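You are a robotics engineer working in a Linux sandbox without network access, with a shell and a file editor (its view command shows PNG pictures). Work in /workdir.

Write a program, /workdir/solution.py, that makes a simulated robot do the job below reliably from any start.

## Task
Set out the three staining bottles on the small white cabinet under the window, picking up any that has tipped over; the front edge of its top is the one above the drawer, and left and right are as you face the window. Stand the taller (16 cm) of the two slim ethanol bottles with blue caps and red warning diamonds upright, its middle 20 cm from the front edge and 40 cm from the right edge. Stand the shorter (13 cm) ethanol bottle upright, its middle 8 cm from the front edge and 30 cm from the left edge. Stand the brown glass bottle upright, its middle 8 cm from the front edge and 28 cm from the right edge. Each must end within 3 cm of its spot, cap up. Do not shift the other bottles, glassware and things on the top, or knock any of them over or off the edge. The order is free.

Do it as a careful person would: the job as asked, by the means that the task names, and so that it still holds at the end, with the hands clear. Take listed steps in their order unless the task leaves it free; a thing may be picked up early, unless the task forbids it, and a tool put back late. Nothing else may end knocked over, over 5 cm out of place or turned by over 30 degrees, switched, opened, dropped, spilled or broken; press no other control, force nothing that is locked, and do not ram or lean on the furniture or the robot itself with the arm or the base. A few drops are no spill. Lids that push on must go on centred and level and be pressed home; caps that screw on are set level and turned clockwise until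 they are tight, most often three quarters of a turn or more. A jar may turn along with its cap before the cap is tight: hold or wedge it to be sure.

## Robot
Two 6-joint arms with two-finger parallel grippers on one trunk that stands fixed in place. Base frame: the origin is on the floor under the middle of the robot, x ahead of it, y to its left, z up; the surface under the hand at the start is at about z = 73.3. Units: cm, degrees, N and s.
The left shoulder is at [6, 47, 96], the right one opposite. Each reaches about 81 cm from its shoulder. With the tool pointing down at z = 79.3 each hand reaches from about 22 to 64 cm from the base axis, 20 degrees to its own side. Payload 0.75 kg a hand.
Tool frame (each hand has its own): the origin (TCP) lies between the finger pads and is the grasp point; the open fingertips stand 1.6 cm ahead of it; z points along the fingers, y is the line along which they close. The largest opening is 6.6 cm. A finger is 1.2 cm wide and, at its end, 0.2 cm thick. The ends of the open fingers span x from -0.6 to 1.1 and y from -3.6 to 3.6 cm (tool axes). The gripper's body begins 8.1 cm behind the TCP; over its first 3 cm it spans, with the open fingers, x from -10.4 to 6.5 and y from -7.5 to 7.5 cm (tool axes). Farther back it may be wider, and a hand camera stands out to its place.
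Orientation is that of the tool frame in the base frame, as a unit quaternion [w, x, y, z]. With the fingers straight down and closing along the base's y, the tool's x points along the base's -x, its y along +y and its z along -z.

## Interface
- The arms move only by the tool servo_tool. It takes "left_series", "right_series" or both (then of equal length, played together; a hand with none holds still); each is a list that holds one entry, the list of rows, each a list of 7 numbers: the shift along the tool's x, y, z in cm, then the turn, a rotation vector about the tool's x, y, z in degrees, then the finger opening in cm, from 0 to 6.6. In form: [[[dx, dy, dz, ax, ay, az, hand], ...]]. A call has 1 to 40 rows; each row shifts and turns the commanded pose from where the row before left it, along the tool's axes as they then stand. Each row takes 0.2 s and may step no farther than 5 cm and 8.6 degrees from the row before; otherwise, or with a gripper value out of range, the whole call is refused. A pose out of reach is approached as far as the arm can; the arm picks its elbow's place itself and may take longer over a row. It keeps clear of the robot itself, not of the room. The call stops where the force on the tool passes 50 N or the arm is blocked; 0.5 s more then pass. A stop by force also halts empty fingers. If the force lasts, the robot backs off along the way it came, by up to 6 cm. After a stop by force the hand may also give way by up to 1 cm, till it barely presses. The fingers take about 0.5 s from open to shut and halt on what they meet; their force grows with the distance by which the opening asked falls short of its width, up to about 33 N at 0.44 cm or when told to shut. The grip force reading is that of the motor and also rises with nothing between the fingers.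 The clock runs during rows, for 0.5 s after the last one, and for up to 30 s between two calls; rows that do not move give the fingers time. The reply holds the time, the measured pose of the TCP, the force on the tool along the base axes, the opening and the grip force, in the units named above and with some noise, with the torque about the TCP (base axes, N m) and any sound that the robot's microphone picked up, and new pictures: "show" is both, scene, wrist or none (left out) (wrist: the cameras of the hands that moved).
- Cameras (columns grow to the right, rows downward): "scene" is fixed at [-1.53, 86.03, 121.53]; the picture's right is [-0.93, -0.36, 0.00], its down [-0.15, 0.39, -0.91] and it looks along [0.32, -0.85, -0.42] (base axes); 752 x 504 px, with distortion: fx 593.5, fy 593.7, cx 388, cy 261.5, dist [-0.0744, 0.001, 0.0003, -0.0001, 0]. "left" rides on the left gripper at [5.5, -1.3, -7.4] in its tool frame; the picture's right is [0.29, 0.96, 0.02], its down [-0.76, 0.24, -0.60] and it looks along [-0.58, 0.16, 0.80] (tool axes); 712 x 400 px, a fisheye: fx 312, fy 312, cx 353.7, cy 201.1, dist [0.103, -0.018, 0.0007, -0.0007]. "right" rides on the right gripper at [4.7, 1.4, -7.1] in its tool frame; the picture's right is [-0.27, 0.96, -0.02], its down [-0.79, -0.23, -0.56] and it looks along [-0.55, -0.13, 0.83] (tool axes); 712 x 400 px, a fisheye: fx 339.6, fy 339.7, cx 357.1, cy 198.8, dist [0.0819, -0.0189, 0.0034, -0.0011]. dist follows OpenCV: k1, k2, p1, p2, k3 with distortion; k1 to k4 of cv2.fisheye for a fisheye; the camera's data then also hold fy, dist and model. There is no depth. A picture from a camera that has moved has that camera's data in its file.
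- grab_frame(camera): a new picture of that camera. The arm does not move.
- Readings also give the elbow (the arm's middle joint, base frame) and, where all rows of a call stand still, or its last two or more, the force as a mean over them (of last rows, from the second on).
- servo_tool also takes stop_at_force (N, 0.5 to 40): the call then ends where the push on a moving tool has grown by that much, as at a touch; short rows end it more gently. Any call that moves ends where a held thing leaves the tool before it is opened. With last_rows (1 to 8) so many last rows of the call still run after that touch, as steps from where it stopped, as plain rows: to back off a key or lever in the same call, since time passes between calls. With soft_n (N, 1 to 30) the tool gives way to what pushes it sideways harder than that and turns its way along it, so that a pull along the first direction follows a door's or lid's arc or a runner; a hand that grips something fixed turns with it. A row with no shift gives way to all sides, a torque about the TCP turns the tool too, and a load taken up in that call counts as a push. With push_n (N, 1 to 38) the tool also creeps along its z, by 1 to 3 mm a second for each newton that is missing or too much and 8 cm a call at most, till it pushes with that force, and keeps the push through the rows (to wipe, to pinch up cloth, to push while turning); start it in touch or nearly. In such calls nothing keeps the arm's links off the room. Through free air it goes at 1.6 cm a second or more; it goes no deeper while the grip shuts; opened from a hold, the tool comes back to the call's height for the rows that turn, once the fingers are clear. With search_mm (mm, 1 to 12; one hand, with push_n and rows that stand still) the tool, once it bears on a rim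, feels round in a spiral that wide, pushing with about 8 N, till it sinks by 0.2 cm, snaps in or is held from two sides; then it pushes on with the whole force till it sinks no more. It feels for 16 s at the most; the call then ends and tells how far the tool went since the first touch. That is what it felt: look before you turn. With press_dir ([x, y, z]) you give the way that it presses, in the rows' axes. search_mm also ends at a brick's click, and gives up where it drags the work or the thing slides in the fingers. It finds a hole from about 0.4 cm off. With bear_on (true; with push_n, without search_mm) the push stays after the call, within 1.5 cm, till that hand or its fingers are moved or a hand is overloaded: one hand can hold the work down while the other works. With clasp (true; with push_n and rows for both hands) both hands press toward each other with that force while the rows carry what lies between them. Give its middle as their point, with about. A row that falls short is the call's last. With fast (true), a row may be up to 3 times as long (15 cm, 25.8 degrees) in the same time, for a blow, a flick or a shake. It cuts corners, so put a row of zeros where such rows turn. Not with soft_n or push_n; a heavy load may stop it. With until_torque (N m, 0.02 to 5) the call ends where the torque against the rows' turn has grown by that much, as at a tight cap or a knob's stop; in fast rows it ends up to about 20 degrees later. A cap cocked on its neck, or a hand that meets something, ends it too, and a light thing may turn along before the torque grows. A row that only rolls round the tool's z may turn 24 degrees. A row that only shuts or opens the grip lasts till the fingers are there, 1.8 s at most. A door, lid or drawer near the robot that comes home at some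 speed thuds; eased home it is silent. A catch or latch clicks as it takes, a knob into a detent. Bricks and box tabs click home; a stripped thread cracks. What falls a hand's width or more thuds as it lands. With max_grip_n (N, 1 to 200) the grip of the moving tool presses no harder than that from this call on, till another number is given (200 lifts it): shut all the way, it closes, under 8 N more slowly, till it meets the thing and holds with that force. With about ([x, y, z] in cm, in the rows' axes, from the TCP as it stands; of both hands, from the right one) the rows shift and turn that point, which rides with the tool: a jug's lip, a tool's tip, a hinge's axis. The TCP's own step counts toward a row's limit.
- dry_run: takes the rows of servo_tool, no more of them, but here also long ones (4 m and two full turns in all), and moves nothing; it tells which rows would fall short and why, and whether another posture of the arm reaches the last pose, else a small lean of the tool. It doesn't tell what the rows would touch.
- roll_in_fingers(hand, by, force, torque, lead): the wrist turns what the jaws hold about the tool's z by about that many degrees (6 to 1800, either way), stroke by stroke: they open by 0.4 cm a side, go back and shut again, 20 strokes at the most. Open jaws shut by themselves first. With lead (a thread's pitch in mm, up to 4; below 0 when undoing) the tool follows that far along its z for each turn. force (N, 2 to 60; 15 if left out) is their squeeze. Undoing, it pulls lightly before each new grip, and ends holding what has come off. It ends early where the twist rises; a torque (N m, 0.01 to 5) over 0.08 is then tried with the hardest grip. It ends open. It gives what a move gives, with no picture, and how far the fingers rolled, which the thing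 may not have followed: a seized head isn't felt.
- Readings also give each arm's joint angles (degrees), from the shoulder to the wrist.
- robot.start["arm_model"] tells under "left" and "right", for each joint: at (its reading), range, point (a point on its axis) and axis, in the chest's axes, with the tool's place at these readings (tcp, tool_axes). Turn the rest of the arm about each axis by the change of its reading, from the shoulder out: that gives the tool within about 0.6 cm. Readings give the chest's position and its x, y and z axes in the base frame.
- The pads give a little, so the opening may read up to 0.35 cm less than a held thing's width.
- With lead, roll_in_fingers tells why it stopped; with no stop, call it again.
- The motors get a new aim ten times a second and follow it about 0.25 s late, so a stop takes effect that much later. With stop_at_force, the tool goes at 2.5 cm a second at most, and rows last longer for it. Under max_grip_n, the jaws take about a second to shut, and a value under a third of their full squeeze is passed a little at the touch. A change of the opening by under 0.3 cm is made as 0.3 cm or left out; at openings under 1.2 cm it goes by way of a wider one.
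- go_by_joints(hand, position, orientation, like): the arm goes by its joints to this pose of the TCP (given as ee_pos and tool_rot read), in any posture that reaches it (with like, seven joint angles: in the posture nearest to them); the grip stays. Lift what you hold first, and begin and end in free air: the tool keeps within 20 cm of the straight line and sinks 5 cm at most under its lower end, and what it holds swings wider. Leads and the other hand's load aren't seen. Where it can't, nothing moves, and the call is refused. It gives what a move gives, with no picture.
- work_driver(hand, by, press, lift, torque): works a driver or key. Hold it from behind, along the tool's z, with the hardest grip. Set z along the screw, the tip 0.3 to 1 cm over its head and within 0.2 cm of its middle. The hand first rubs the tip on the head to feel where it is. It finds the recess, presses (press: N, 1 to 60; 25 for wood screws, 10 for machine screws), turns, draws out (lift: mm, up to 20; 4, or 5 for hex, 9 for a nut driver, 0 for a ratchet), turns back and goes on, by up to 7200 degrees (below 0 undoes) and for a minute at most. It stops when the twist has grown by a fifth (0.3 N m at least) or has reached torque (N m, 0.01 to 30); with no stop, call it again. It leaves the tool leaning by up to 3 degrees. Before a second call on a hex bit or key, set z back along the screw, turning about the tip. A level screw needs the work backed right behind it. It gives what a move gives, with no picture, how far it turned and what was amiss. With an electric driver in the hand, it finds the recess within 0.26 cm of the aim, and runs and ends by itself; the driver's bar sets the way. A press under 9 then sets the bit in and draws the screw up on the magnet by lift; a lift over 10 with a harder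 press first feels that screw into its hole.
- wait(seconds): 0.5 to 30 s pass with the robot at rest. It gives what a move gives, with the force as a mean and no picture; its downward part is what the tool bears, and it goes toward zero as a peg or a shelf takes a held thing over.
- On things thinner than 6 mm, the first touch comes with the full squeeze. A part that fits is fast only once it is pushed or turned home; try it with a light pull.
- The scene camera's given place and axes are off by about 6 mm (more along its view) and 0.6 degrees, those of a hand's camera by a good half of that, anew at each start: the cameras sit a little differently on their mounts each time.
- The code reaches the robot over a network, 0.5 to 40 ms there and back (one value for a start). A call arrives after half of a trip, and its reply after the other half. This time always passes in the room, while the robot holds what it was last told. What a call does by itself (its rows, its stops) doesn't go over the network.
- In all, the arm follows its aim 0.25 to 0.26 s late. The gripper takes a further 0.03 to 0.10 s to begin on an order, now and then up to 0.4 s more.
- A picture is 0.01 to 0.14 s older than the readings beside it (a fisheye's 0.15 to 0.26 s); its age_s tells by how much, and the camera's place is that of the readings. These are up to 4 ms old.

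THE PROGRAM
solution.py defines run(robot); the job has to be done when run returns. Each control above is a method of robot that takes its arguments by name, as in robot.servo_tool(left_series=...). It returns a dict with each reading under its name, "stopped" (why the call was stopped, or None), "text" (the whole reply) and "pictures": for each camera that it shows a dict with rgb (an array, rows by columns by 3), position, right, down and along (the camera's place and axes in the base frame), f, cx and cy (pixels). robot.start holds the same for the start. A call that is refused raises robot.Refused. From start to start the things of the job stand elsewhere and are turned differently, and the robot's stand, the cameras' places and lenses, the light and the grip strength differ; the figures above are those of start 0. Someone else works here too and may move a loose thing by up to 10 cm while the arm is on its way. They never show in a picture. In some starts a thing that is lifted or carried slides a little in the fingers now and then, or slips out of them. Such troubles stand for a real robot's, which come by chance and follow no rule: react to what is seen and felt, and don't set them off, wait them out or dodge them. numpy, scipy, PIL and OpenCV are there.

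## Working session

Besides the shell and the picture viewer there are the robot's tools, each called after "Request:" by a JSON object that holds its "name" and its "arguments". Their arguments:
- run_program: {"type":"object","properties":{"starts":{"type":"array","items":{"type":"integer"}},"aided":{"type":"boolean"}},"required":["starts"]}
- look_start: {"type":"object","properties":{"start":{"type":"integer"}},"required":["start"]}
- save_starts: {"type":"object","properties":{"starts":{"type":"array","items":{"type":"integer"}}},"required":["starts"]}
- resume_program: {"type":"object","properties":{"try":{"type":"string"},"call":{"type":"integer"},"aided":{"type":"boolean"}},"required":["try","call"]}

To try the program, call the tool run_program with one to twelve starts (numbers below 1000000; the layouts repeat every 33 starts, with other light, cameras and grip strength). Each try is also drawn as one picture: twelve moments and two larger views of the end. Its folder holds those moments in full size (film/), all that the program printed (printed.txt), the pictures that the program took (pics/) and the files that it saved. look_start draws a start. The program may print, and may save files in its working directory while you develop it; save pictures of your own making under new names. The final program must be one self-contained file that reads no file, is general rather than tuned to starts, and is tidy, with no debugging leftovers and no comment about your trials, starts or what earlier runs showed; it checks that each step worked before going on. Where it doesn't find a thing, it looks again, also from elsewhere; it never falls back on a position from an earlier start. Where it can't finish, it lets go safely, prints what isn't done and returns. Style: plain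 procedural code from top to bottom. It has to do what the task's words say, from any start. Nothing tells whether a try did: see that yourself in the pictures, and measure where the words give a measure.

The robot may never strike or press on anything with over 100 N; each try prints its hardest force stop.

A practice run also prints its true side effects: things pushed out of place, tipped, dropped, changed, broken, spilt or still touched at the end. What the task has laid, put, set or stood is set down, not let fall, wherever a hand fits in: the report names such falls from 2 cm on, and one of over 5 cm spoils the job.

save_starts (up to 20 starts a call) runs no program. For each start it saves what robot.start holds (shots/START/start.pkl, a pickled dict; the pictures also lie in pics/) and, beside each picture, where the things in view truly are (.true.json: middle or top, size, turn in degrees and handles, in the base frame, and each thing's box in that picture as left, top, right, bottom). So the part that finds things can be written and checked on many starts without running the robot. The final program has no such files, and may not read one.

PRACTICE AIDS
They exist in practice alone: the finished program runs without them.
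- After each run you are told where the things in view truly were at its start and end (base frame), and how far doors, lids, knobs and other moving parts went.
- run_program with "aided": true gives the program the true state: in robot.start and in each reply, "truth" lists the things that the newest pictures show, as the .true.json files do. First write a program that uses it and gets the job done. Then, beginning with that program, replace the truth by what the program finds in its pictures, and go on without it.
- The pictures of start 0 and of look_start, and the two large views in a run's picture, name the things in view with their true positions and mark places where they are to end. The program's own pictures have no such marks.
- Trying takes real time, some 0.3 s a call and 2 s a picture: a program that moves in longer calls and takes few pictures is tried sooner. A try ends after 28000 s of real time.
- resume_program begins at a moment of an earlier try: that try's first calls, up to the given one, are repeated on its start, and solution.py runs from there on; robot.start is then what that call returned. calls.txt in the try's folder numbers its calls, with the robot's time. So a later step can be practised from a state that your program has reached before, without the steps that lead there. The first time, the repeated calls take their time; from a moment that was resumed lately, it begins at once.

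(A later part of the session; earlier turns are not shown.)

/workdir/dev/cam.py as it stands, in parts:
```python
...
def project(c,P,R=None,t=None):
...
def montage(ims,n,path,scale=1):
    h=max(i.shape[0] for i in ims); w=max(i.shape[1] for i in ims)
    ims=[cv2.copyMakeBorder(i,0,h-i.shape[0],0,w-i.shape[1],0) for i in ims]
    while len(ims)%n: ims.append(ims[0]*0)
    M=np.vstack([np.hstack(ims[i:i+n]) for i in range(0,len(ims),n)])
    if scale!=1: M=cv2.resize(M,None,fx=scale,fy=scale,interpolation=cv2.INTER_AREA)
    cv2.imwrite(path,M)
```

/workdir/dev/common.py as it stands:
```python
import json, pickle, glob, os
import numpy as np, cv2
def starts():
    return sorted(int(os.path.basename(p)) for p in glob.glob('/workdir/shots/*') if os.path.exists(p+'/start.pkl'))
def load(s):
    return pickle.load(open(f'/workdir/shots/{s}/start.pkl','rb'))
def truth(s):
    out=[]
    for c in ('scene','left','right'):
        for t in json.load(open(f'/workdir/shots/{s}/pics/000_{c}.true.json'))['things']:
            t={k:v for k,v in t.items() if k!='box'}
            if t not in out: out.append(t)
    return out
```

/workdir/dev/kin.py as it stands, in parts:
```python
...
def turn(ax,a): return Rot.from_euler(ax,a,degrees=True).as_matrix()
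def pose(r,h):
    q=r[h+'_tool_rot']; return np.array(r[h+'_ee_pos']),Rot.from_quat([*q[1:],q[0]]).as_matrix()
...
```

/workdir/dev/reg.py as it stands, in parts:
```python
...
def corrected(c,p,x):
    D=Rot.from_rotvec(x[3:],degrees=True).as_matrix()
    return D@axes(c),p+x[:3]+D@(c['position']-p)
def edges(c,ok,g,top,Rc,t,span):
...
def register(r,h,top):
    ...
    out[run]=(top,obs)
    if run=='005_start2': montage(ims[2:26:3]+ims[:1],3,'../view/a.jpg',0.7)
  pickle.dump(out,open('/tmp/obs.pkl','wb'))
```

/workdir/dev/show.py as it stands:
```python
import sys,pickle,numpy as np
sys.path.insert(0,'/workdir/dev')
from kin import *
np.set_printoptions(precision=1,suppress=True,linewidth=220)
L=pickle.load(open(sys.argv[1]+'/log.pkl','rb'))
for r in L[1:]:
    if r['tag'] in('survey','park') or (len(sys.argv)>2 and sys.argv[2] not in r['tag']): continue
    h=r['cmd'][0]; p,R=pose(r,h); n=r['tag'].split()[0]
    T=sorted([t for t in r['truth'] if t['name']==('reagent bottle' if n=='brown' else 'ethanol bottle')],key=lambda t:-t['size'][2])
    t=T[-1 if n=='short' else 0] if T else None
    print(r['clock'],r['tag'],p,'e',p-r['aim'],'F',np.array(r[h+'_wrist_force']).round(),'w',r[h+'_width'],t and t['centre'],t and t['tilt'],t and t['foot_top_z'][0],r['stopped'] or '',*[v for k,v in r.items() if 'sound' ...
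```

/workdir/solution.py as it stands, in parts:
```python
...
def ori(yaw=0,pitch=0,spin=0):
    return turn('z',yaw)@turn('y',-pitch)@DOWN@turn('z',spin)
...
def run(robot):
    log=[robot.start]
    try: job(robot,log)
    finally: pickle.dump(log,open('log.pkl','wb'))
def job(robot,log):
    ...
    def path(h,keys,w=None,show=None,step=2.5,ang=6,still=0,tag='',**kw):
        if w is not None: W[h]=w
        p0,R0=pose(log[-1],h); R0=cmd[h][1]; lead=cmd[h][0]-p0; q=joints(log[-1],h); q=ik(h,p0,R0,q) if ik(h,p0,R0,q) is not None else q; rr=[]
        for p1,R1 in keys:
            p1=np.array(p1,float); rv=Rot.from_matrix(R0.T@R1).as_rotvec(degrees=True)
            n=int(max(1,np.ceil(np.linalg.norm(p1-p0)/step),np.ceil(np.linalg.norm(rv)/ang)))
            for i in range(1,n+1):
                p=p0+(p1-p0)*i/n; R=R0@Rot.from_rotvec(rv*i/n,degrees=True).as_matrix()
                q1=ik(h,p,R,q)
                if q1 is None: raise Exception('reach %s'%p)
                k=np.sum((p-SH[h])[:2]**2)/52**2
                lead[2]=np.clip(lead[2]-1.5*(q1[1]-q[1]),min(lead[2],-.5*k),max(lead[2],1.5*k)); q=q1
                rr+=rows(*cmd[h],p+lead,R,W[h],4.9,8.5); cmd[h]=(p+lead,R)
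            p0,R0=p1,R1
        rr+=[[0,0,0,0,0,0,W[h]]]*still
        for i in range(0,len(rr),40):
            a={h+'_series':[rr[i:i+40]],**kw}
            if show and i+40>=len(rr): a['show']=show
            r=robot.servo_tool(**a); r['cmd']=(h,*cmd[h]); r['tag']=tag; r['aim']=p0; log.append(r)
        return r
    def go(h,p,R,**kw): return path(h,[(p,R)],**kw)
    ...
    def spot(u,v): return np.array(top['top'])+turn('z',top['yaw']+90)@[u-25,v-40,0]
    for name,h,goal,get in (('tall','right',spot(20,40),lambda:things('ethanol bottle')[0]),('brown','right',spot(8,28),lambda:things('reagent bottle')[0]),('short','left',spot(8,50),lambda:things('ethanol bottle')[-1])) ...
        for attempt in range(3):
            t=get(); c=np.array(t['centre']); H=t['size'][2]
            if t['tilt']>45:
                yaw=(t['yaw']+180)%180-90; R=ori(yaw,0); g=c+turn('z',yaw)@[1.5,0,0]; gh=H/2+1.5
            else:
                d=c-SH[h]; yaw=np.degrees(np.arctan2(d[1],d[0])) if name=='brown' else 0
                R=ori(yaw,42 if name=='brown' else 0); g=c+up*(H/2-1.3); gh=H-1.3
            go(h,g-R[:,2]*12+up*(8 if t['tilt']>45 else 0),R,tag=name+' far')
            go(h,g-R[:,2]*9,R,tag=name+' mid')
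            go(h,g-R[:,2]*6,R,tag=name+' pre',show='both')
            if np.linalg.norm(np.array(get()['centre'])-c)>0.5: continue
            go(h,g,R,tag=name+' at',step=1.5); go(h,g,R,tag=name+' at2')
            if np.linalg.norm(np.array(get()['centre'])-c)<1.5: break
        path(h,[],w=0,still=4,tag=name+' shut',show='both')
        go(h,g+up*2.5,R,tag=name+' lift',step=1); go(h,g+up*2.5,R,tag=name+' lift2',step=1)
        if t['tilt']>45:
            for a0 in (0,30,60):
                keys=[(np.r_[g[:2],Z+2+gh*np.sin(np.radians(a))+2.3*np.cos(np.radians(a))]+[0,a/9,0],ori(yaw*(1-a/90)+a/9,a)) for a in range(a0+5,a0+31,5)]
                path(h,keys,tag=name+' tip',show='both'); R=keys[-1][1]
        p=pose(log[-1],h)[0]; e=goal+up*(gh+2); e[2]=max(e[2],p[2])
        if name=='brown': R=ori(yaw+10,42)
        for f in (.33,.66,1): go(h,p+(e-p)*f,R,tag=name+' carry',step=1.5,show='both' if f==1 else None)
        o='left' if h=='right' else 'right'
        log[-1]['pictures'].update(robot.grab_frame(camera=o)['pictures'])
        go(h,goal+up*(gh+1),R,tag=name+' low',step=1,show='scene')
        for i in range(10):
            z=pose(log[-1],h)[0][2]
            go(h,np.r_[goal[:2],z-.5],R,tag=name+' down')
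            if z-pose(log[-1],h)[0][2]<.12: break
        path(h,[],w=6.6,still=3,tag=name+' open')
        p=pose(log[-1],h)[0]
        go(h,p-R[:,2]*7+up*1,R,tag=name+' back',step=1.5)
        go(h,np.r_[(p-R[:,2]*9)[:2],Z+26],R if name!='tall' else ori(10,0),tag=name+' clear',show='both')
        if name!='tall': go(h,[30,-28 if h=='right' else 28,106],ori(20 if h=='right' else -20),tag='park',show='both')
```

```bash
cd /workdir; python3 dev/show.py runs/006_start5; echo; python3 dev/show.py runs/006_start0;  echo; python3 dev/show.py runs/006_start7 | tail -5; python3 -c "
import pickle
L=pickle.load(open('runs/006_start5/log.pkl','rb'))
for r in L[-3:]: print([l for l in r['text'].split('\n') if not any(k in l for k in ('chest','elbow','joint','_rot','ee_pos'))])
import sys; sys.path.insert(0,'dev')
from cam import *
ims=[]
for s,tags in ((5,('tall pre','tall shut')),(7,('tall shut',)),(0,('tall pre','tall shut','tall carry'))):
    for r in pickle.load(open(f'runs/006_start{s}/log.pkl','rb'))[1:]:
        if r['tag'] in tags and r['pictures']:
            for c in (('right',) if r['tag']!='tall carry' else ('right','scene','left')): ims.append(r['pictures'][c]['rgb'][-400:,:712,::-1].copy())
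            if s==5 and 'shut' in r['tag']: ims.append(r['pictures']['scene']['rgb'][:400,:712,::-1].copy())
montage(ims,3,'view/a.jpg',0.85)
"
```

```text
21.5 tall far [ 40.7 -24.3 101.5] e [-0.8 -0.2 -0.1] F [-14.  -8.  -5.] w 6.6 [41.5, -24.1, 83.2] 0 75.5 
22.5 tall mid [ 41.9 -23.9  99. ] e [0.4 0.2 0.5] F [2. 2. 6.] w 6.6 [41.5, -24.1, 83.2] 0 75.5 
23.4 tall pre [ 41.6 -24.1  95.6] e [ 0.1 -0.   0. ] F [2. 3. 7.] w 6.6 [41.5, -24.1, 83.2] 0 75.5 
25.0 tall at [ 41.7 -24.1  89.4] e [ 0.2  0.  -0.1] F [3. 2. 6.] w 6.6 [41.5, -24.1, 83.2] 0 75.5 
25.7 tall at2 [ 41.5 -24.2  89.4] e [ 0.  -0.1 -0.2] F [4. 3. 0.] w 6.6 [41.5, -24.1, 83.2] 0 75.5 
27.3 tall shut [ 41.3 -24.1  89.5] e [-0.2  0.   0.1] F [-4. -2.  0.] w 2.6 [41.5, -24.4, 83.2] 2 75.5 
28.4 tall lift [ 41.2 -24.3  91.7] e [-0.3 -0.2 -0.3] F [-2. -0. -9.] w 2.64 [41.0, -24.7, 83.2] 0 75.5 
29.2 tall lift2 [ 41.4 -24.1  92. ] e [-0.1 -0.  -0.1] F [-7. -3. -8.] w 2.16 [41.4, -24.5, 83.4] 0 75.8 
31.4 tall carry [ 44.7 -17.8  91.8] e [-0.5 -1.6 -0.1] F [-7. -5. -4.] w 0.0 [52.7, -21.4, 75.8] 90 73.4 stopped in row 5 (right hand): the held thing left the tool; the commanded pose is now the measured one
33.3 tall carry [48.9 -8.4 91.9] e [-0.  -0.2 -0.1] F [-24. -22.  -6.] w 0.0 [52.7, -21.4, 75.8] 90 73.4 

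21.9 tall far [ 50.8 -18.4  95.3] e [-0.6 -0.  -0.2] F [-22. -14.  -7.] w 6.59 [49.9, -18.5, 75.6] 90 73.3 
23.4 tall mid [ 51.9 -18.1  84.8] e [0.5 0.3 0.2] F [4. 3. 6.] w 6.59 [49.9, -18.5, 75.6] 90 73.3 
24.4 tall pre [ 51.4 -18.4  81.7] e [ 0.  -0.   0.1] F [5. 3. 6.] w 6.59 [49.9, -18.5, 75.6] 90 73.3 
25.9 tall at [ 51.5 -18.4  75.5] e [ 0.1 -0.  -0.1] F [4. 4. 4.] w 6.59 [49.9, -18.5, 75.6] 90 73.3 
26.7 tall at2 [ 51.4 -18.4  75.4] e [ 0.  -0.  -0.2] F [6. 4. 2.] w 6.59 [49.9, -18.5, 75.6] 90 73.3 
28.2 tall shut [ 51.4 -18.4  75.4] e [-0. -0. -0.] F [-2. -2.  5.] w 4.05 [49.9, -18.5, 75.5] 90 73.3 
29.5 tall lift [ 50.5 -18.8  77.6] e [-0.9 -0.5 -0.5] F [ 10.   6. -10.] w 4.02 [49.0, -18.9, 77.7] 92 75.2 
30.6 tall lift2 [ 51.8 -18.   78.2] e [0.4 0.3 0.1] F [-22. -14.   0.] w 4.02 [50.3, -18.1, 78.3] 90 76.0 
32.3 tall tip [ 51.3 -15.3  81.9] e [-0.1 -0.3 -0.2] F [16. 15. -8.] w 4.02 [49.8, -15.6, 81.3] 62 75.5 
34.1 tall tip [ 51.9 -11.3  84.7] e [ 0.5  0.4 -0. ] F [3. 2. 3.] w 4.02 [50.8, -12.0, 83.1] 32 75.0 
35.9 tall tip [51.2 -8.7 84.3] e [-0.2 -0.4 -0.5] F [ -9. -12.   8.] w 4.02 [51.1, -9.8, 82.3] 3 74.1 
37.2 tall carry [50.1 -4.  84.1] e [ 0.   0.1 -0.4] F [-10. -15.   8.] w 4.02 [50.2, -4.9, 82.1] 2 73.9 
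38.6 tall carry [49.   0.6 84. ] e [-0.1 -0.1 -0.6] F [ -9. -18.   8.] w 4.02 [49.1, -0.3, 82.0] 2 73.8 
39.9 tall carry [48.2  5.5 84.1] e [ 0.2 -0.  -0.7] F [-11. -24.   8.] w 4.02 [48.3, 4.8, 82.1] 2 73.9 
40.7 tall low [48.   5.7 83.5] e [ 0.   0.2 -0.3] F [ -9. -23.   9.] w 4.02 [48.2, 5.0, 81.4] 2 73.3 
41.4 tall down [48.   5.7 83.5] e [0.  0.2 0.5] F [ -8. -17.  12.] w 4.02 [48.2, 5.0, 81.4] 2 73.3 
42.7 tall open [48.   5.6 82.7] e [-0.1 -0.1 -0.8] F [ -7. -15.   9.] w 6.59 [47.9, 4.9, 81.4] 0 73.3 
44.3 tall back [41.2  4.1 84.2] e [ 0.1 -0.2  0.4] F [  7.  20. -13.] w 6.59 [48.0, 4.9, 81.4] 0 73.3 

25.2 tall at2 [ 39.3 -19.8  91. ] e [ 0.  -0.1 -0.2] F [-2. -1. -0.] w 6.59 [39.3, -19.7, 83.9] 0 75.2 
26.8 tall shut [ 39.6 -20.   91.2] e [ 0.3 -0.3  0.2] F [2. 0. 9.] w 2.5 [39.5, -19.3, 83.9] 3 75.2 
27.9 tall lift [ 38.9 -19.9  93.1] e [-0.4 -0.2 -0.6] F [  1.  -1. -11.] w 2.3 [38.8, -19.2, 85.6] 2 76.9 
28.6 tall lift2 [ 39.2 -19.6  93.6] e [-0.1  0.1 -0.1] F [-5. -4. -8.] w 2.3 [39.2, -18.9, 86.1] 1 77.5 
30.4 tall carry [ 42.9 -12.1  93.3] e [ 0.1 -0.  -0.3] F [-17. -16.  -6.] w 2.3 [42.9, -11.1, 85.8] 1 77.1 
['clock: 29.2', 'left_wrist_force: [12.4, -8.4, 4.4]', 'left_ft_torque: [-0.29, -0.19, -0.07]', 'left_width: 6.6', 'left_finger_force: 0.1', 'right_wrist_force: [-6.6, -3.4, -7.5]', 'right_ft_torque: [0.17, -0.19, -0.02]', 'right_width: 2.16', 'right_finger_force: 28.3']
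['clock: 31.4', 'left_wrist_force: [-2.7, 2.2, -4.1]', 'left_ft_torque: [-0.22, -0.25, 0.0]', 'left_width: 6.6', 'left_finger_force: 0.1', 'right_wrist_force: [-6.7, -5.0, -3.5]', 'right_ft_torque: [0.25, -0.28, -0.04]', 'right_width: 0.0', 'right_finger_force: 21.3', 'stopped in row 5 (right hand): the held thing left the tool; the commanded pose is now the measured one']
['clock: 33.3', 'left_wrist_force: [-2.0, 2.3, -2.7]', 'left_ft_torque: [-0.19, -0.23, 0.03]', 'left_width: 6.6', 'left_finger_force: 0.0', 'right_wrist_force: [-23.9, -22.3, -6.4]', 'right_ft_torque: [0.27, -0.17, 0.04]', 'right_width: 0.0', 'right_finger_force: 21.2']
```

View /workdir/view/a.jpg

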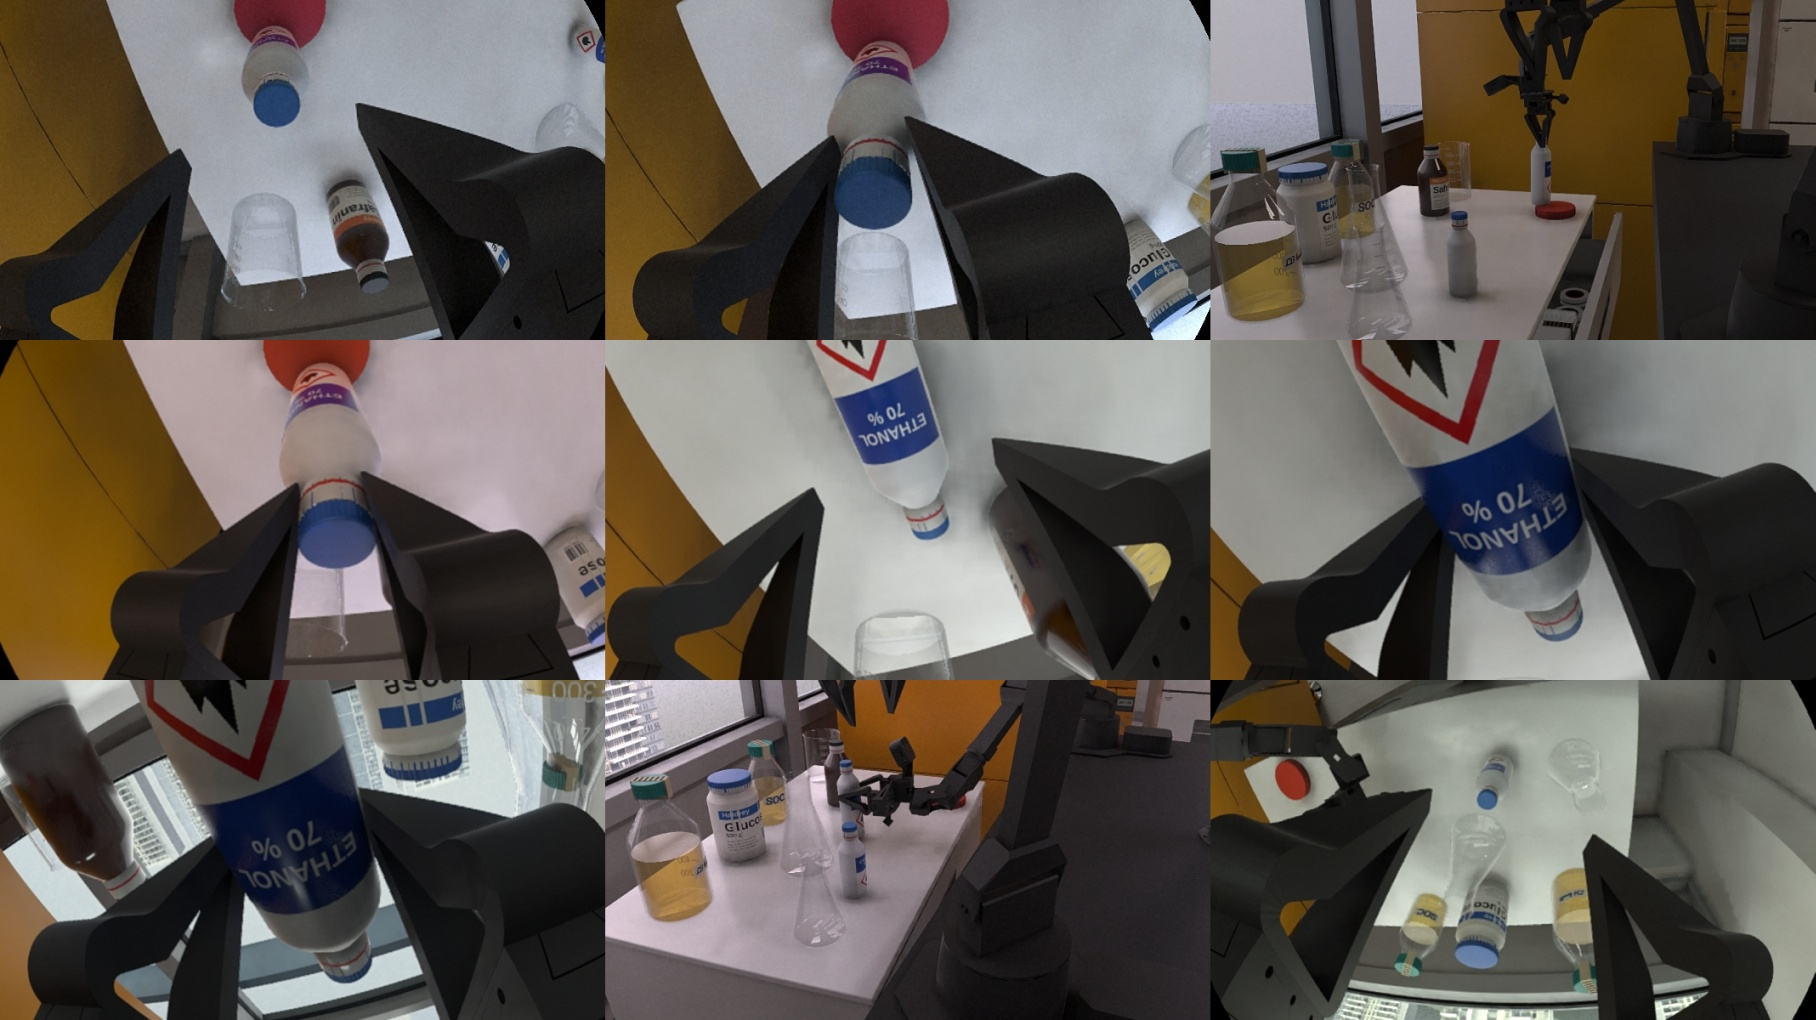

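```bash
cd /workdir/dev; cat > prof.py <<'EOF'
from reg import *
def rect(c,Rc,t,base,ax,H,D,S=560):
    s=np.cross(ax,base+ax*H/2-t); s/=np.linalg.norm(s)
    hh=np.linspace(1.15,-.1,S)[:,None,None]*H; px=1.25*H/S
    ww=np.arange(-.7*D,.7*D,px)[None,:,None]
    uv=project(c,base+hh*ax+ww*s,Rc,t)
    im=cv2.remap(c['rgb'][:,:,::-1].copy(),uv[...,0].astype('f4'),uv[...,1].astype('f4'),cv2.INTER_CUBIC)
    im=np.clip(im*1.3,0,255).astype('u1')
    for k in range(11):
        y=int((1.15-k/10)/1.25*S); im[y,::6]=(0,255,0); cv2.putText(im,str(k),(0,y),0,.4,(0,255,255))
    for f in (-.5,-.25,0,.25,.5): im[::6,int((f+.7)*D/px)]=(0,255,0)
    return im
ims=[]
L=pickle.load(open('../runs/006_start0/log.pkl','rb'))
r=L[4]; h='right'; x=register(r,h,(53,6,73.3,5.7))[0]; c=r['pictures'][h]
ax=turn('z',6)[:,0]; ims.append(rect(c,*corrected(c,pose(r,h)[0],x),np.array([49.9,-18.5,75.55])-ax*8.05,ax,16.1,4.4))
def scene(s,name,k):
    d=load(s); c=d['pictures']['scene']
    t=sorted([t for t in json.load(open(f'/workdir/shots/{s}/pics/000_scene.true.json'))['things'] if t['name']==name],key=lambda t:-t['size'][2])[k]
    H,D=t['size'][2],t['size'][0]; b=np.array(t['centre'])-[0,0,H/2]
    c=dict(c); box=t['box']; 
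    a=np.linspace(0,6.3,40); uv=project(c,np.array(t['centre']))
    c['cx']+=(box[0]+box[2])/2-uv[0]
    lo=project(c,b+np.c_[np.cos(a),np.sin(a),0*a]*D/2*.92)[:,1].max(); c['cy']+=box[3]-lo
    return rect(c,None,np.array(c['position']),b,np.array([0,0,1.]),H,D)
for a in [(5,'ethanol bottle',1),(5,'reagent bottle',0),(14,'reagent bottle',0),(5,'conical flask',0),(3,'conical flask',1)]: ims.append(scene(*a))
im2=[scene(*a) for a in [(3,'powder jar',0),(3,'media bottle',-1),(5,'media bottle',0)]]
L=pickle.load(open('../runs/006_start5/log.pkl','rb'))
r=L[2]; x=register(r,h,(57.8,-.2,73.7,-2))[0]; c=r['pictures'][h]
im2.append(rect(c,*corrected(c,pose(r,h)[0],x),np.array([64.3,-31.6,73.7]),np.array([0,0,1.]),12.7,9.8))
montage([np.hstack(ims),np.hstack(im2)],1,'../view/a.jpg')
EOF
python3 prof.py 2>&1 | tail -3
```

```text
    t=sorted([t for t in json.load(open(f'/workdir/shots/{s}/pics/000_scene.true.json'))['things'] if t['name']==name],key=lambda t:-t['size'][2])[k]
      ~~~~~~~~~~~~~~~~~~~~~~~~~~~~~~~~~~~~~~~~~~~~~~~~~~~~~~~~~~~~~~~~~~~~~~~~~~~~~~~~~~~~~~~~~~~~~~~~~~~~~~~~~~~~~~~~~~~~~~~~~~~~~~~~~~~~~~~~~~~~^^^
IndexError: list index out of range
```

View /workdir/view/a.jpg

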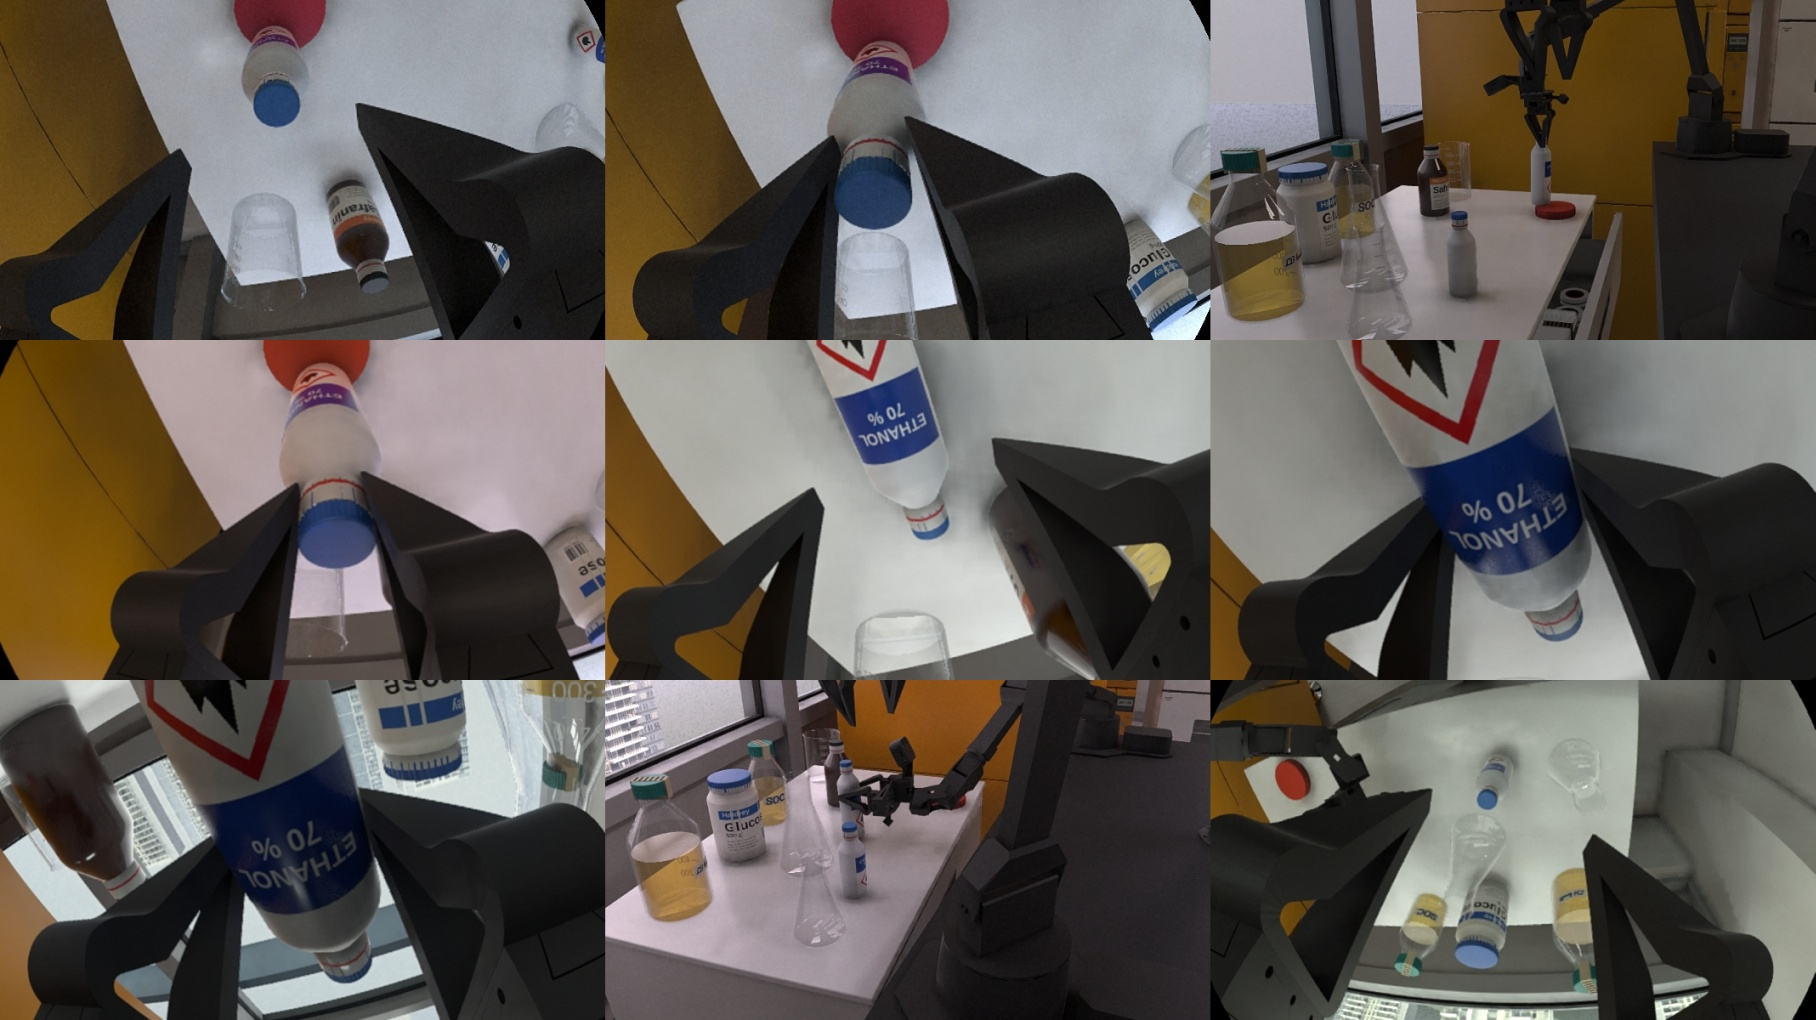

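```bash
cd /workdir/dev; rm ../view/a.jpg; python3 - <<'EOF'
s=open('prof.py').read()
s=s.replace("def scene(s,name,k):\n","def scene(s,name,k):\n    while 1:\n        try: return scene1(s,name,k)\n        except (IndexError,FileNotFoundError): s+=1; assert s<60\ndef scene1(s,name,k):\n").replace("(3,'media bottle',-1)","(0,'media bottle',1)").replace("S=560","S=480")
open('prof.py','w').write(s)
EOF
python3 prof.py 2>&1 | tail -3
```

```text
(no output)
```

View /workdir/view/a.jpg

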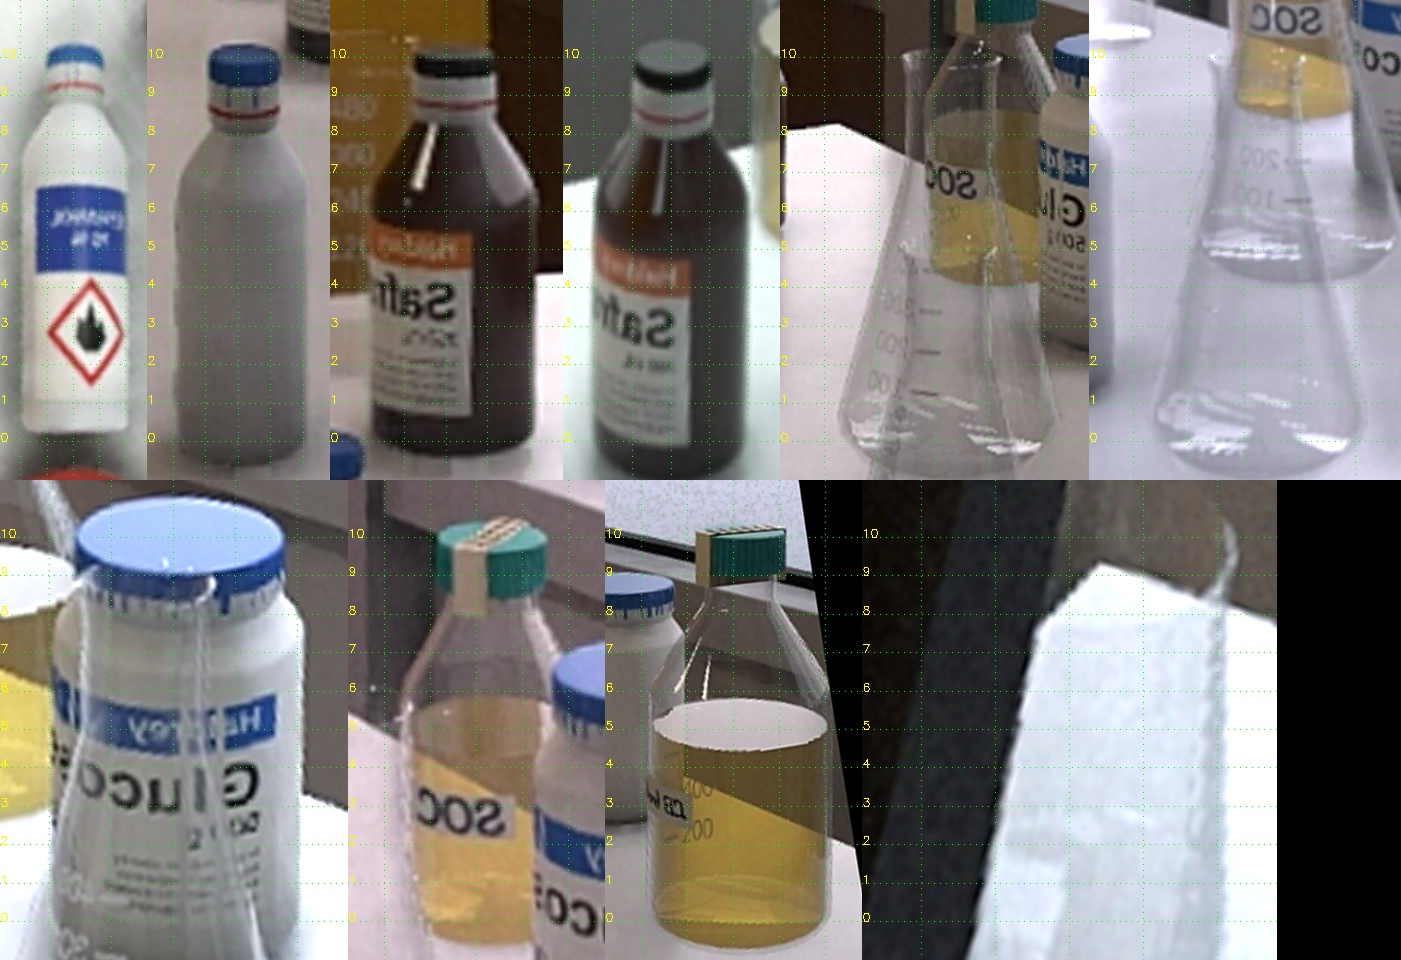

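```bash
cd /workdir
python3 - <<'EOF'
s=open('solution.py').read()
s=s.replace("""R=ori(yaw,42 if name=='brown' else 0); g=c+up*(H/2-1.3); gh=H-1.3""","""dd={'brown':1.1,'tall':5.5,'short':4.5}[name]
                R={'brown':ori(yaw+10,45),'tall':ori(62,48),'short':ori()}[name]; g=c+up*(H/2-dd); gh=H-dd""")
s=s.replace("R=ori(yaw+10,42)","R=ori(75,45)")
s=s.replace("g-R[:,2]*12+up","g-R[:,2]*14+up").replace("g-R[:,2]*9,R","g-R[:,2]*11,R").replace("g-R[:,2]*6,R","g-R[:,2]*8,R")
s=s.replace("""        go(h,np.r_[(p-R[:,2]*9)[:2],Z+26],R if name!='tall' else ori(10,0),tag=name+' clear',show='both')
        if name!='tall': go(""","""        go(h,np.r_[(p-R[:,2]*11)[:2],Z+24],R,tag=name+' clear')
        go(""")
s=s.replace("r['aim']=p0; log.append(r)","""r['aim']=p0; log.append(r)
            if r['stopped']: cmd[h]=pose(r,h); break""")
s=s.replace("    finally:","    except Exception as e: print(e)\n    finally:")
s=s.replace("for f in (.33,.66,1): go(","for f in (.2,.4,.6,.8,1):\n            if log[-1][h+'_width']>1: go(")
s=s.replace("        o='left' if","""        if log[-1][h+'_width']<1:
            go(h,pose(log[-1],h)[0]+up*10,R,tag=name+' lost',show='both'); return
        o='left' if""")
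open('solution.py','w').write(s)
EOF
cp solution.py dev/probe.py
```

```text
(no output)
```

Request:
{"name": "run_program", "arguments": {"starts": [5,1,3,4,6,10,14,19,22,13], "aided": true}}

```text
start 5: the program ran to its end; ended at 84 s after 57 calls; force stops 0; side effects: none; picture: runs/007_start5/film.png
truly, at the start (base frame, cm): ethanol bottle middle [41.5, -24.1, 83.2], turned -85.0 degrees; window cabinet top top [57.8, -0.2, 73.7], turned -92.0 degrees; ethanol bottle middle [45.5, 18.4, 80.0], turned -11.0 degrees; reagent bottle middle [63.9, -19.3, 81.1], turned -91.0 degrees; powder jar cap middle [38.1, -22.7, 74.6], turned -132.0 degrees; conical flask middle [52.4, 31.7, 81.0], turned -33.0 degrees; conical flask middle [60.3, 17.1, 82.9], turned -122.0 degrees; glass beaker middle [64.3, -31.6, 80.1], turned -62.0 degrees; media bottle middle [71.5, 27.9, 85.1], turned -83.0 degrees; tip box middle [35.6, 1.0, 57.2], turned -93.0 degrees
truly, at the end (base frame, cm): 
truly, parts that move: window cabinet drawer slides from 0 (shut) to 380 (open) mm: 72.1 at the start, 72.1 to 72.1 on the way, 72.1 at the end
list index out of range

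start 1: the program ran to its end; ended at 109 s after 77 calls; force stops 0; side effects: none; picture: runs/007_start1/film.png
truly, at the start (base frame, cm): ethanol bottle middle [48.2, -21.7, 74.8], turned -84.0 degrees; window cabinet top top [53.7, 3.1, 72.8], turned -90.0 degrees; ethanol bottle middle [36.8, 23.0, 79.0], turned 101.0 degrees; reagent bottle middle [58.5, -14.3, 80.8], turned 125.0 degrees; glass beaker middle [58.9, -25.4, 79.1], turned -136.0 degrees; powder jar cap middle [34.1, -21.5, 73.6], turned -89.0 degrees; conical flask middle [49.6, 14.4, 81.9], turned -146.0 degrees; conical flask middle [40.7, 33.1, 80.0], turned -90.0 degrees; media bottle middle [69.9, 0.7, 81.7], turned -26.0 degrees; powder jar middle [67.7, 14.1, 80.1], turned -105.0 degrees
truly, at the end (base frame, cm): ethanol bottle middle [49.1, 3.6, 80.4], turned -36.0 degrees; window cabinet top top [53.7, 3.1, 72.8], turned -90.0 degrees; ethanol bottle middle [36.9, 12.4, 79.0], turned 101.0 degrees; reagent bottle middle [36.6, -9.0, 80.8], turned 158.0 degrees; conical flask middle [40.7, 33.1, 80.0], turned -90.0 degrees; powder jar cap middle [34.1, -21.5, 73.6], turned -89.0 degrees; conical flask middle [49.6, 14.4, 81.9], turned -146.0 degrees; glass beaker middle [57.8, -26.0, 79.1], turned -136.0 degrees; media bottle middle [66.7, 33.1, 84.1], turned -70.0 degrees
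truly, parts that move: window cabinet drawer slides from 0 (shut) to 380 (open) mm: 0 at the start, 0 to 0 on the way, 0 at the end

start 3: the program ran to its end; ended at 108 s after 78 calls; force stops 0; side effects: none; picture: runs/007_start3/film.png
truly, at the start (base frame, cm): ethanol bottle middle [52.1, -32.5, 75.4], turned -100.0 degrees; window cabinet top top [57.7, -7.6, 73.1], turned -95.0 degrees; ethanol bottle middle [43.6, 14.1, 80.0], turned -90.0 degrees; reagent bottle middle [60.8, -24.6, 80.3], turned 124.0 degrees; powder jar cap middle [36.0, -29.2, 74.0], turned -107.0 degrees; glass beaker middle [71.1, -34.7, 79.5], turned -71.0 degrees; media bottle middle [73.8, -12.3, 82.1], turned -134.0 degrees; conical flask middle [47.3, 23.4, 80.4], turned -95.0 degrees; conical flask middle [59.5, 8.2, 82.3], turned -131.0 degrees
truly, at the end (base frame, cm): ethanol bottle middle [53.1, -8.2, 81.6], turned -58.0 degrees; window cabinet top top [57.7, -7.6, 73.1], turned -95.0 degrees; ethanol bottle middle [41.9, 3.6, 80.0], turned -95.0 degrees; reagent bottle middle [40.5, -18.3, 80.3], turned 164.0 degrees; powder jar cap middle [36.0, -29.2, 74.0], turned -107.0 degrees; conical flask middle [47.3, 23.4, 80.4], turned -95.0 degrees
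truly, parts that move: window cabinet drawer slides from 0 (shut) to 380 (open) mm: 0 at the start, 0 to 0 on the way, 0 at the end

start 4: the program ran to its end; ended at 102 s after 77 calls; force stops 0; side effects: none; picture: runs/007_start4/film.png
truly, at the start (base frame, cm): ethanol bottle middle [40.2, -22.3, 83.4], turned -87.0 degrees; ethanol bottle middle [44.2, 19.7, 80.1], turned 126.0 degrees; reagent bottle middle [60.1, -20.9, 81.1], turned -169.0 degrees; powder jar cap middle [37.2, -23.1, 74.7], turned -56.0 degrees; conical flask middle [46.6, 30.9, 81.0], turned -93.0 degrees; conical flask middle [62.1, 19.0, 82.9], turned -103.0 degrees; glass beaker middle [71.2, -29.4, 80.2], turned -49.0 degrees; powder jar middle [72.3, 10.3, 81.3], turned -108.0 degrees; media bottle middle [73.9, -2.9, 82.8], turned -62.0 degrees
truly, at the end (base frame, cm): ethanol bottle middle [52.4, 1.0, 81.6], turned -88.0 degrees; window cabinet top top [57.7, 0.2, 73.8], turned -93.0 degrees; ethanol bottle middle [41.4, 10.9, 80.1], turned 125.0 degrees; reagent bottle middle [39.8, -10.4, 81.1], turned -127.0 degrees; powder jar cap middle [36.9, -23.2, 74.7], turned -56.0 degrees; conical flask middle [46.6, 30.9, 81.0], turned -93.0 degrees; conical flask middle [62.1, 19.0, 82.9], turned -103.0 degrees
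truly, parts that move: window cabinet drawer slides from 0 (shut) to 380 (open) mm: 0 at the start, 0 to 0 on the way, 0 at the end

start 6: the program ran to its end; ended at 20 s after 9 calls; force stops 0; side effects: none; picture: runs/007_start6/film.png
truly, at the start (base frame, cm): ethanol bottle middle [55.7, -24.3, 76.4], turned -94.0 degrees; window cabinet top top [59.4, -0.3, 74.1], turned -94.0 degrees; ethanol bottle middle [47.7, 17.1, 80.9], turned 129.0 degrees; reagent bottle middle [63.0, -15.2, 82.0], turned 10.0 degrees; powder jar cap middle [37.9, -23.0, 75.0], turned -94.0 degrees; conical flask middle [56.8, 12.1, 83.2], turned -50.0 degrees; glass beaker middle [70.6, -34.2, 80.5], turned -80.0 degrees; conical flask middle [48.3, 30.5, 81.4], turned -94.0 degrees
truly, at the end (base frame, cm): ethanol bottle middle [55.7, -24.3, 76.4], turned -94.0 degrees; window cabinet top top [59.4, -0.3, 74.1], turned -94.0 degrees; ethanol bottle middle [47.7, 17.1, 80.9], turned 129.0 degrees; reagent bottle middle [63.0, -15.2, 82.0], turned 10.0 degrees; powder jar cap middle [37.9, -23.0, 75.0], turned -94.0 degrees; conical flask middle [48.3, 30.5, 81.4], turned -94.0 degrees; conical flask middle [56.8, 12.1, 83.2], turned -50.0 degrees
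reach [ 57.19634608 -24.40463471  98.4       ]

start 10: the program ran to its end; ended at 63 s after 41 calls; force stops 0; side effects: none; picture: runs/007_start10/film.png
truly, at the start (base frame, cm): ethanol bottle middle [40.9, -19.4, 81.8], turned -88.0 degrees; window cabinet top top [56.0, 5.4, 72.5], turned -89.0 degrees; ethanol bottle middle [41.9, 24.1, 78.6], turned 160.0 degrees; reagent bottle middle [63.0, -10.0, 79.6], turned -148.0 degrees; powder jar cap middle [37.2, -18.5, 73.4], turned -67.0 degrees; conical flask middle [54.9, 22.8, 81.6], turned -100.0 degrees; conical flask middle [45.8, 36.2, 79.8], turned -129.0 degrees; powder jar middle [67.8, 17.4, 79.7], turned -107.0 degrees; glass beaker middle [67.7, -26.6, 78.9], turned -114.0 degrees; media bottle middle [71.0, 3.3, 81.5], turned -99.0 degrees; media bottle middle [69.6, 35.8, 83.8], turned -95.0 degrees; window cabinet drawer middle [41.2, 5.2, 56.8], slid to 5.09 (shut 0.0, open 38.0); wrapped label tape roll middle [31.8, -6.4, 53.6], turned 106.0 degrees
truly, at the end (base frame, cm): ethanol bottle middle [50.3, 5.1, 80.0], turned -87.0 degrees; window cabinet top top [56.0, 5.4, 72.5], turned -89.0 degrees; ethanol bottle middle [41.9, 24.1, 78.6], turned 160.0 degrees; reagent bottle middle [53.4, -8.5, 79.6], turned -117.0 degrees; media bottle middle [71.0, 3.3, 81.5], turned -99.0 degrees; glass beaker middle [67.7, -26.6, 78.9], turned -114.0 degrees; powder jar cap middle [37.1, -18.5, 73.4], turned -67.0 degrees; conical flask middle [45.8, 36.2, 79.8], turned -129.0 degrees; powder jar middle [67.8, 17.4, 79.7], turned -107.0 degrees; conical flask middle [54.9, 22.8, 81.6], turned -100.0 degrees
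truly, parts that move: window cabinet drawer slides from 0 (shut) to 380 (open) mm: 50.9 at the start, 50.9 to 50.9 on the way, 50.9 at the end

start 14: the program ran to its end; ended at 108 s after 80 calls; force stops 0; side effects: none; picture: runs/007_start14/film.png
truly, at the start (base frame, cm): ethanol bottle middle [44.2, -29.5, 75.9], turned -99.0 degrees; window cabinet top top [50.9, -4.9, 73.7], turned -95.0 degrees; ethanol bottle middle [36.4, 14.6, 80.0], turned 143.0 degrees; reagent bottle middle [54.0, -22.3, 81.4], turned -4.0 degrees; conical flask middle [49.4, 16.2, 82.9], turned -128.0 degrees; powder jar cap middle [28.4, -26.4, 74.6], turned -84.0 degrees; conical flask middle [40.6, 26.1, 81.0], turned -95.0 degrees; glass beaker middle [63.2, -36.6, 80.1], turned -147.0 degrees; powder jar middle [65.8, 4.8, 81.8], turned -110.0 degrees; media bottle middle [67.3, -9.2, 82.7], turned -62.0 degrees; media bottle middle [66.5, 23.8, 85.0], turned -75.0 degrees
truly, at the end (base frame, cm): ethanol bottle middle [45.2, -3.1, 81.5], turned -54.0 degrees; ethanol bottle middle [35.0, 6.2, 80.0], turned 143.0 degrees; reagent bottle middle [32.8, -15.1, 81.4], turned 34.0 degrees; conical flask middle [40.6, 26.1, 81.0], turned -95.0 degrees; powder jar cap middle [28.4, -26.4, 74.6], turned -84.0 degrees; conical flask middle [49.4, 16.2, 82.9], turned -128.0 degrees; glass beaker middle [63.2, -36.6, 80.1], turned -147.0 degrees; media bottle middle [66.5, 23.8, 85.0], turned -75.0 degrees
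truly, parts that move: window cabinet drawer slides from 0 (shut) to 380 (open) mm: 0 at the start, 0 to 0 on the way, 0 at the end

start 19: the program ran to its end; ended at 104 s after 77 calls; force stops 0; side effects: none; picture: runs/007_start19/film.png
truly, at the start (base frame, cm): ethanol bottle middle [47.8, -21.9, 76.2], turned -87.0 degrees; window cabinet top top [51.6, 2.3, 74.0], turned -87.0 degrees; ethanol bottle middle [36.3, 21.0, 80.6], turned 60.0 degrees; reagent bottle middle [59.3, -16.7, 81.3], turned -94.0 degrees; powder jar cap middle [32.1, -22.8, 74.9], turned -87.0 degrees; conical flask middle [37.0, 31.6, 81.3], turned -87.0 degrees; conical flask middle [50.4, 26.0, 83.1], turned -45.0 degrees; powder jar middle [62.4, 10.5, 82.2], turned -146.0 degrees; media bottle middle [62.9, 33.0, 85.3], turned -67.0 degrees; media bottle middle [66.4, 0.0, 83.0], turned -126.0 degrees; glass beaker middle [68.8, -28.8, 80.4], turned -43.0 degrees
truly, at the end (base frame, cm): ethanol bottle middle [45.3, 2.1, 82.2], turned -82.0 degrees; ethanol bottle middle [34.5, 11.5, 80.6], turned 60.0 degrees; reagent bottle middle [35.9, -10.8, 81.3], turned -63.0 degrees; conical flask middle [37.0, 31.6, 81.3], turned -87.0 degrees; powder jar cap middle [32.1, -22.8, 74.9], turned -87.0 degrees; conical flask middle [50.4, 26.0, 83.1], turned -45.0 degrees; media bottle middle [62.9, 33.0, 85.3], turned -67.0 degrees; powder jar middle [62.4, 10.5, 82.2], turned -146.0 degrees
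truly, parts that move: window cabinet drawer slides from 0 (shut) to 380 (open) mm: 0 at the start, 0 to 0 on the way, 0 at the end

start 22: the program ran to its end; ended at 104 s after 76 calls; force stops 1, the hardest at 50 N; side effects: none; picture: runs/007_start22/film.png
truly, at the start (base frame, cm): ethanol bottle middle [45.4, -19.6, 83.8], turned -89.0 degrees; window cabinet top top [59.8, 4.8, 73.7], turned -89.0 degrees; ethanol bottle middle [46.1, 19.6, 80.5], turned 143.0 degrees; reagent bottle middle [65.3, -13.4, 81.5], turned 37.0 degrees; powder jar cap middle [41.7, -20.2, 74.6], turned -39.0 degrees; conical flask middle [55.1, 24.3, 82.9], turned -45.0 degrees; conical flask middle [46.0, 34.4, 81.0], turned -89.0 degrees
truly, at the end (base frame, cm): ethanol bottle middle [55.3, 5.3, 82.0], turned -89.0 degrees; window cabinet top top [59.8, 4.8, 73.7], turned -89.0 degrees; ethanol bottle middle [42.4, 14.4, 80.5], turned 143.0 degrees; reagent bottle middle [44.1, -7.7, 81.5], turned 70.0 degrees; conical flask middle [46.0, 34.4, 81.0], turned -89.0 degrees; powder jar cap middle [41.7, -20.2, 74.6], turned -39.0 degrees; conical flask middle [54.8, 24.2, 82.9], turned -45.0 degrees
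truly, parts that move: window cabinet drawer slides from 0 (shut) to 380 (open) mm: 0 at the start, 0 to 0 on the way, 0 at the end

start 13: the program ran to its end; ended at 18 s after 9 calls; force stops 0; side effects: none; picture: runs/007_start13/film.png
truly, at the start (base frame, cm): ethanol bottle middle [48.1, -11.2, 76.1], turned -77.0 degrees; window cabinet top top [51.0, 12.1, 74.0], turned -83.0 degrees; ethanol bottle middle [34.9, 28.3, 80.4], turned 55.0 degrees; reagent bottle middle [58.6, -3.2, 81.1], turned -65.0 degrees; conical flask middle [44.7, 25.9, 83.1], turned -106.0 degrees; conical flask middle [34.6, 40.4, 81.2], turned -83.0 degrees; powder jar cap middle [34.3, -14.2, 74.9], turned -50.0 degrees; powder jar middle [63.6, 24.6, 81.7], turned -98.0 degrees; media bottle middle [60.4, 43.4, 85.3], turned -63.0 degrees; media bottle middle [66.9, 10.0, 82.9], turned -115.0 degrees; glass beaker middle [58.5, -17.9, 80.3], turned -111.0 degrees; window cabinet drawer middle [41.4, 11.0, 58.3], slid to 0.0 (shut 0.0, open 38.0)
truly, at the end (base frame, cm): ethanol bottle middle [48.1, -11.2, 76.1], turned -77.0 degrees; window cabinet top top [51.0, 12.1, 74.0], turned -83.0 degrees; ethanol bottle middle [34.9, 28.3, 80.4], turned 55.0 degrees; reagent bottle middle [58.6, -3.2, 81.1], turned -65.0 degrees; conical flask middle [44.7, 25.9, 83.1], turned -106.0 degrees; conical flask middle [34.6, 40.4, 81.2], turned -83.0 degrees; powder jar cap middle [34.3, -14.2, 74.9], turned -50.0 degrees; glass beaker middle [58.5, -17.9, 80.3], turned -111.0 degrees; media bottle middle [60.4, 43.4, 85.3], turned -63.0 degrees; powder jar middle [63.6, 24.6, 81.7], turned -98.0 degrees
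truly, parts that move: window cabinet drawer slides from 0 (shut) to 380 (open) mm: 0 at the start, 0 to 0 on the way, 0 at the end
reach [ 49.5615551  -10.86257342  98.1       ]
```

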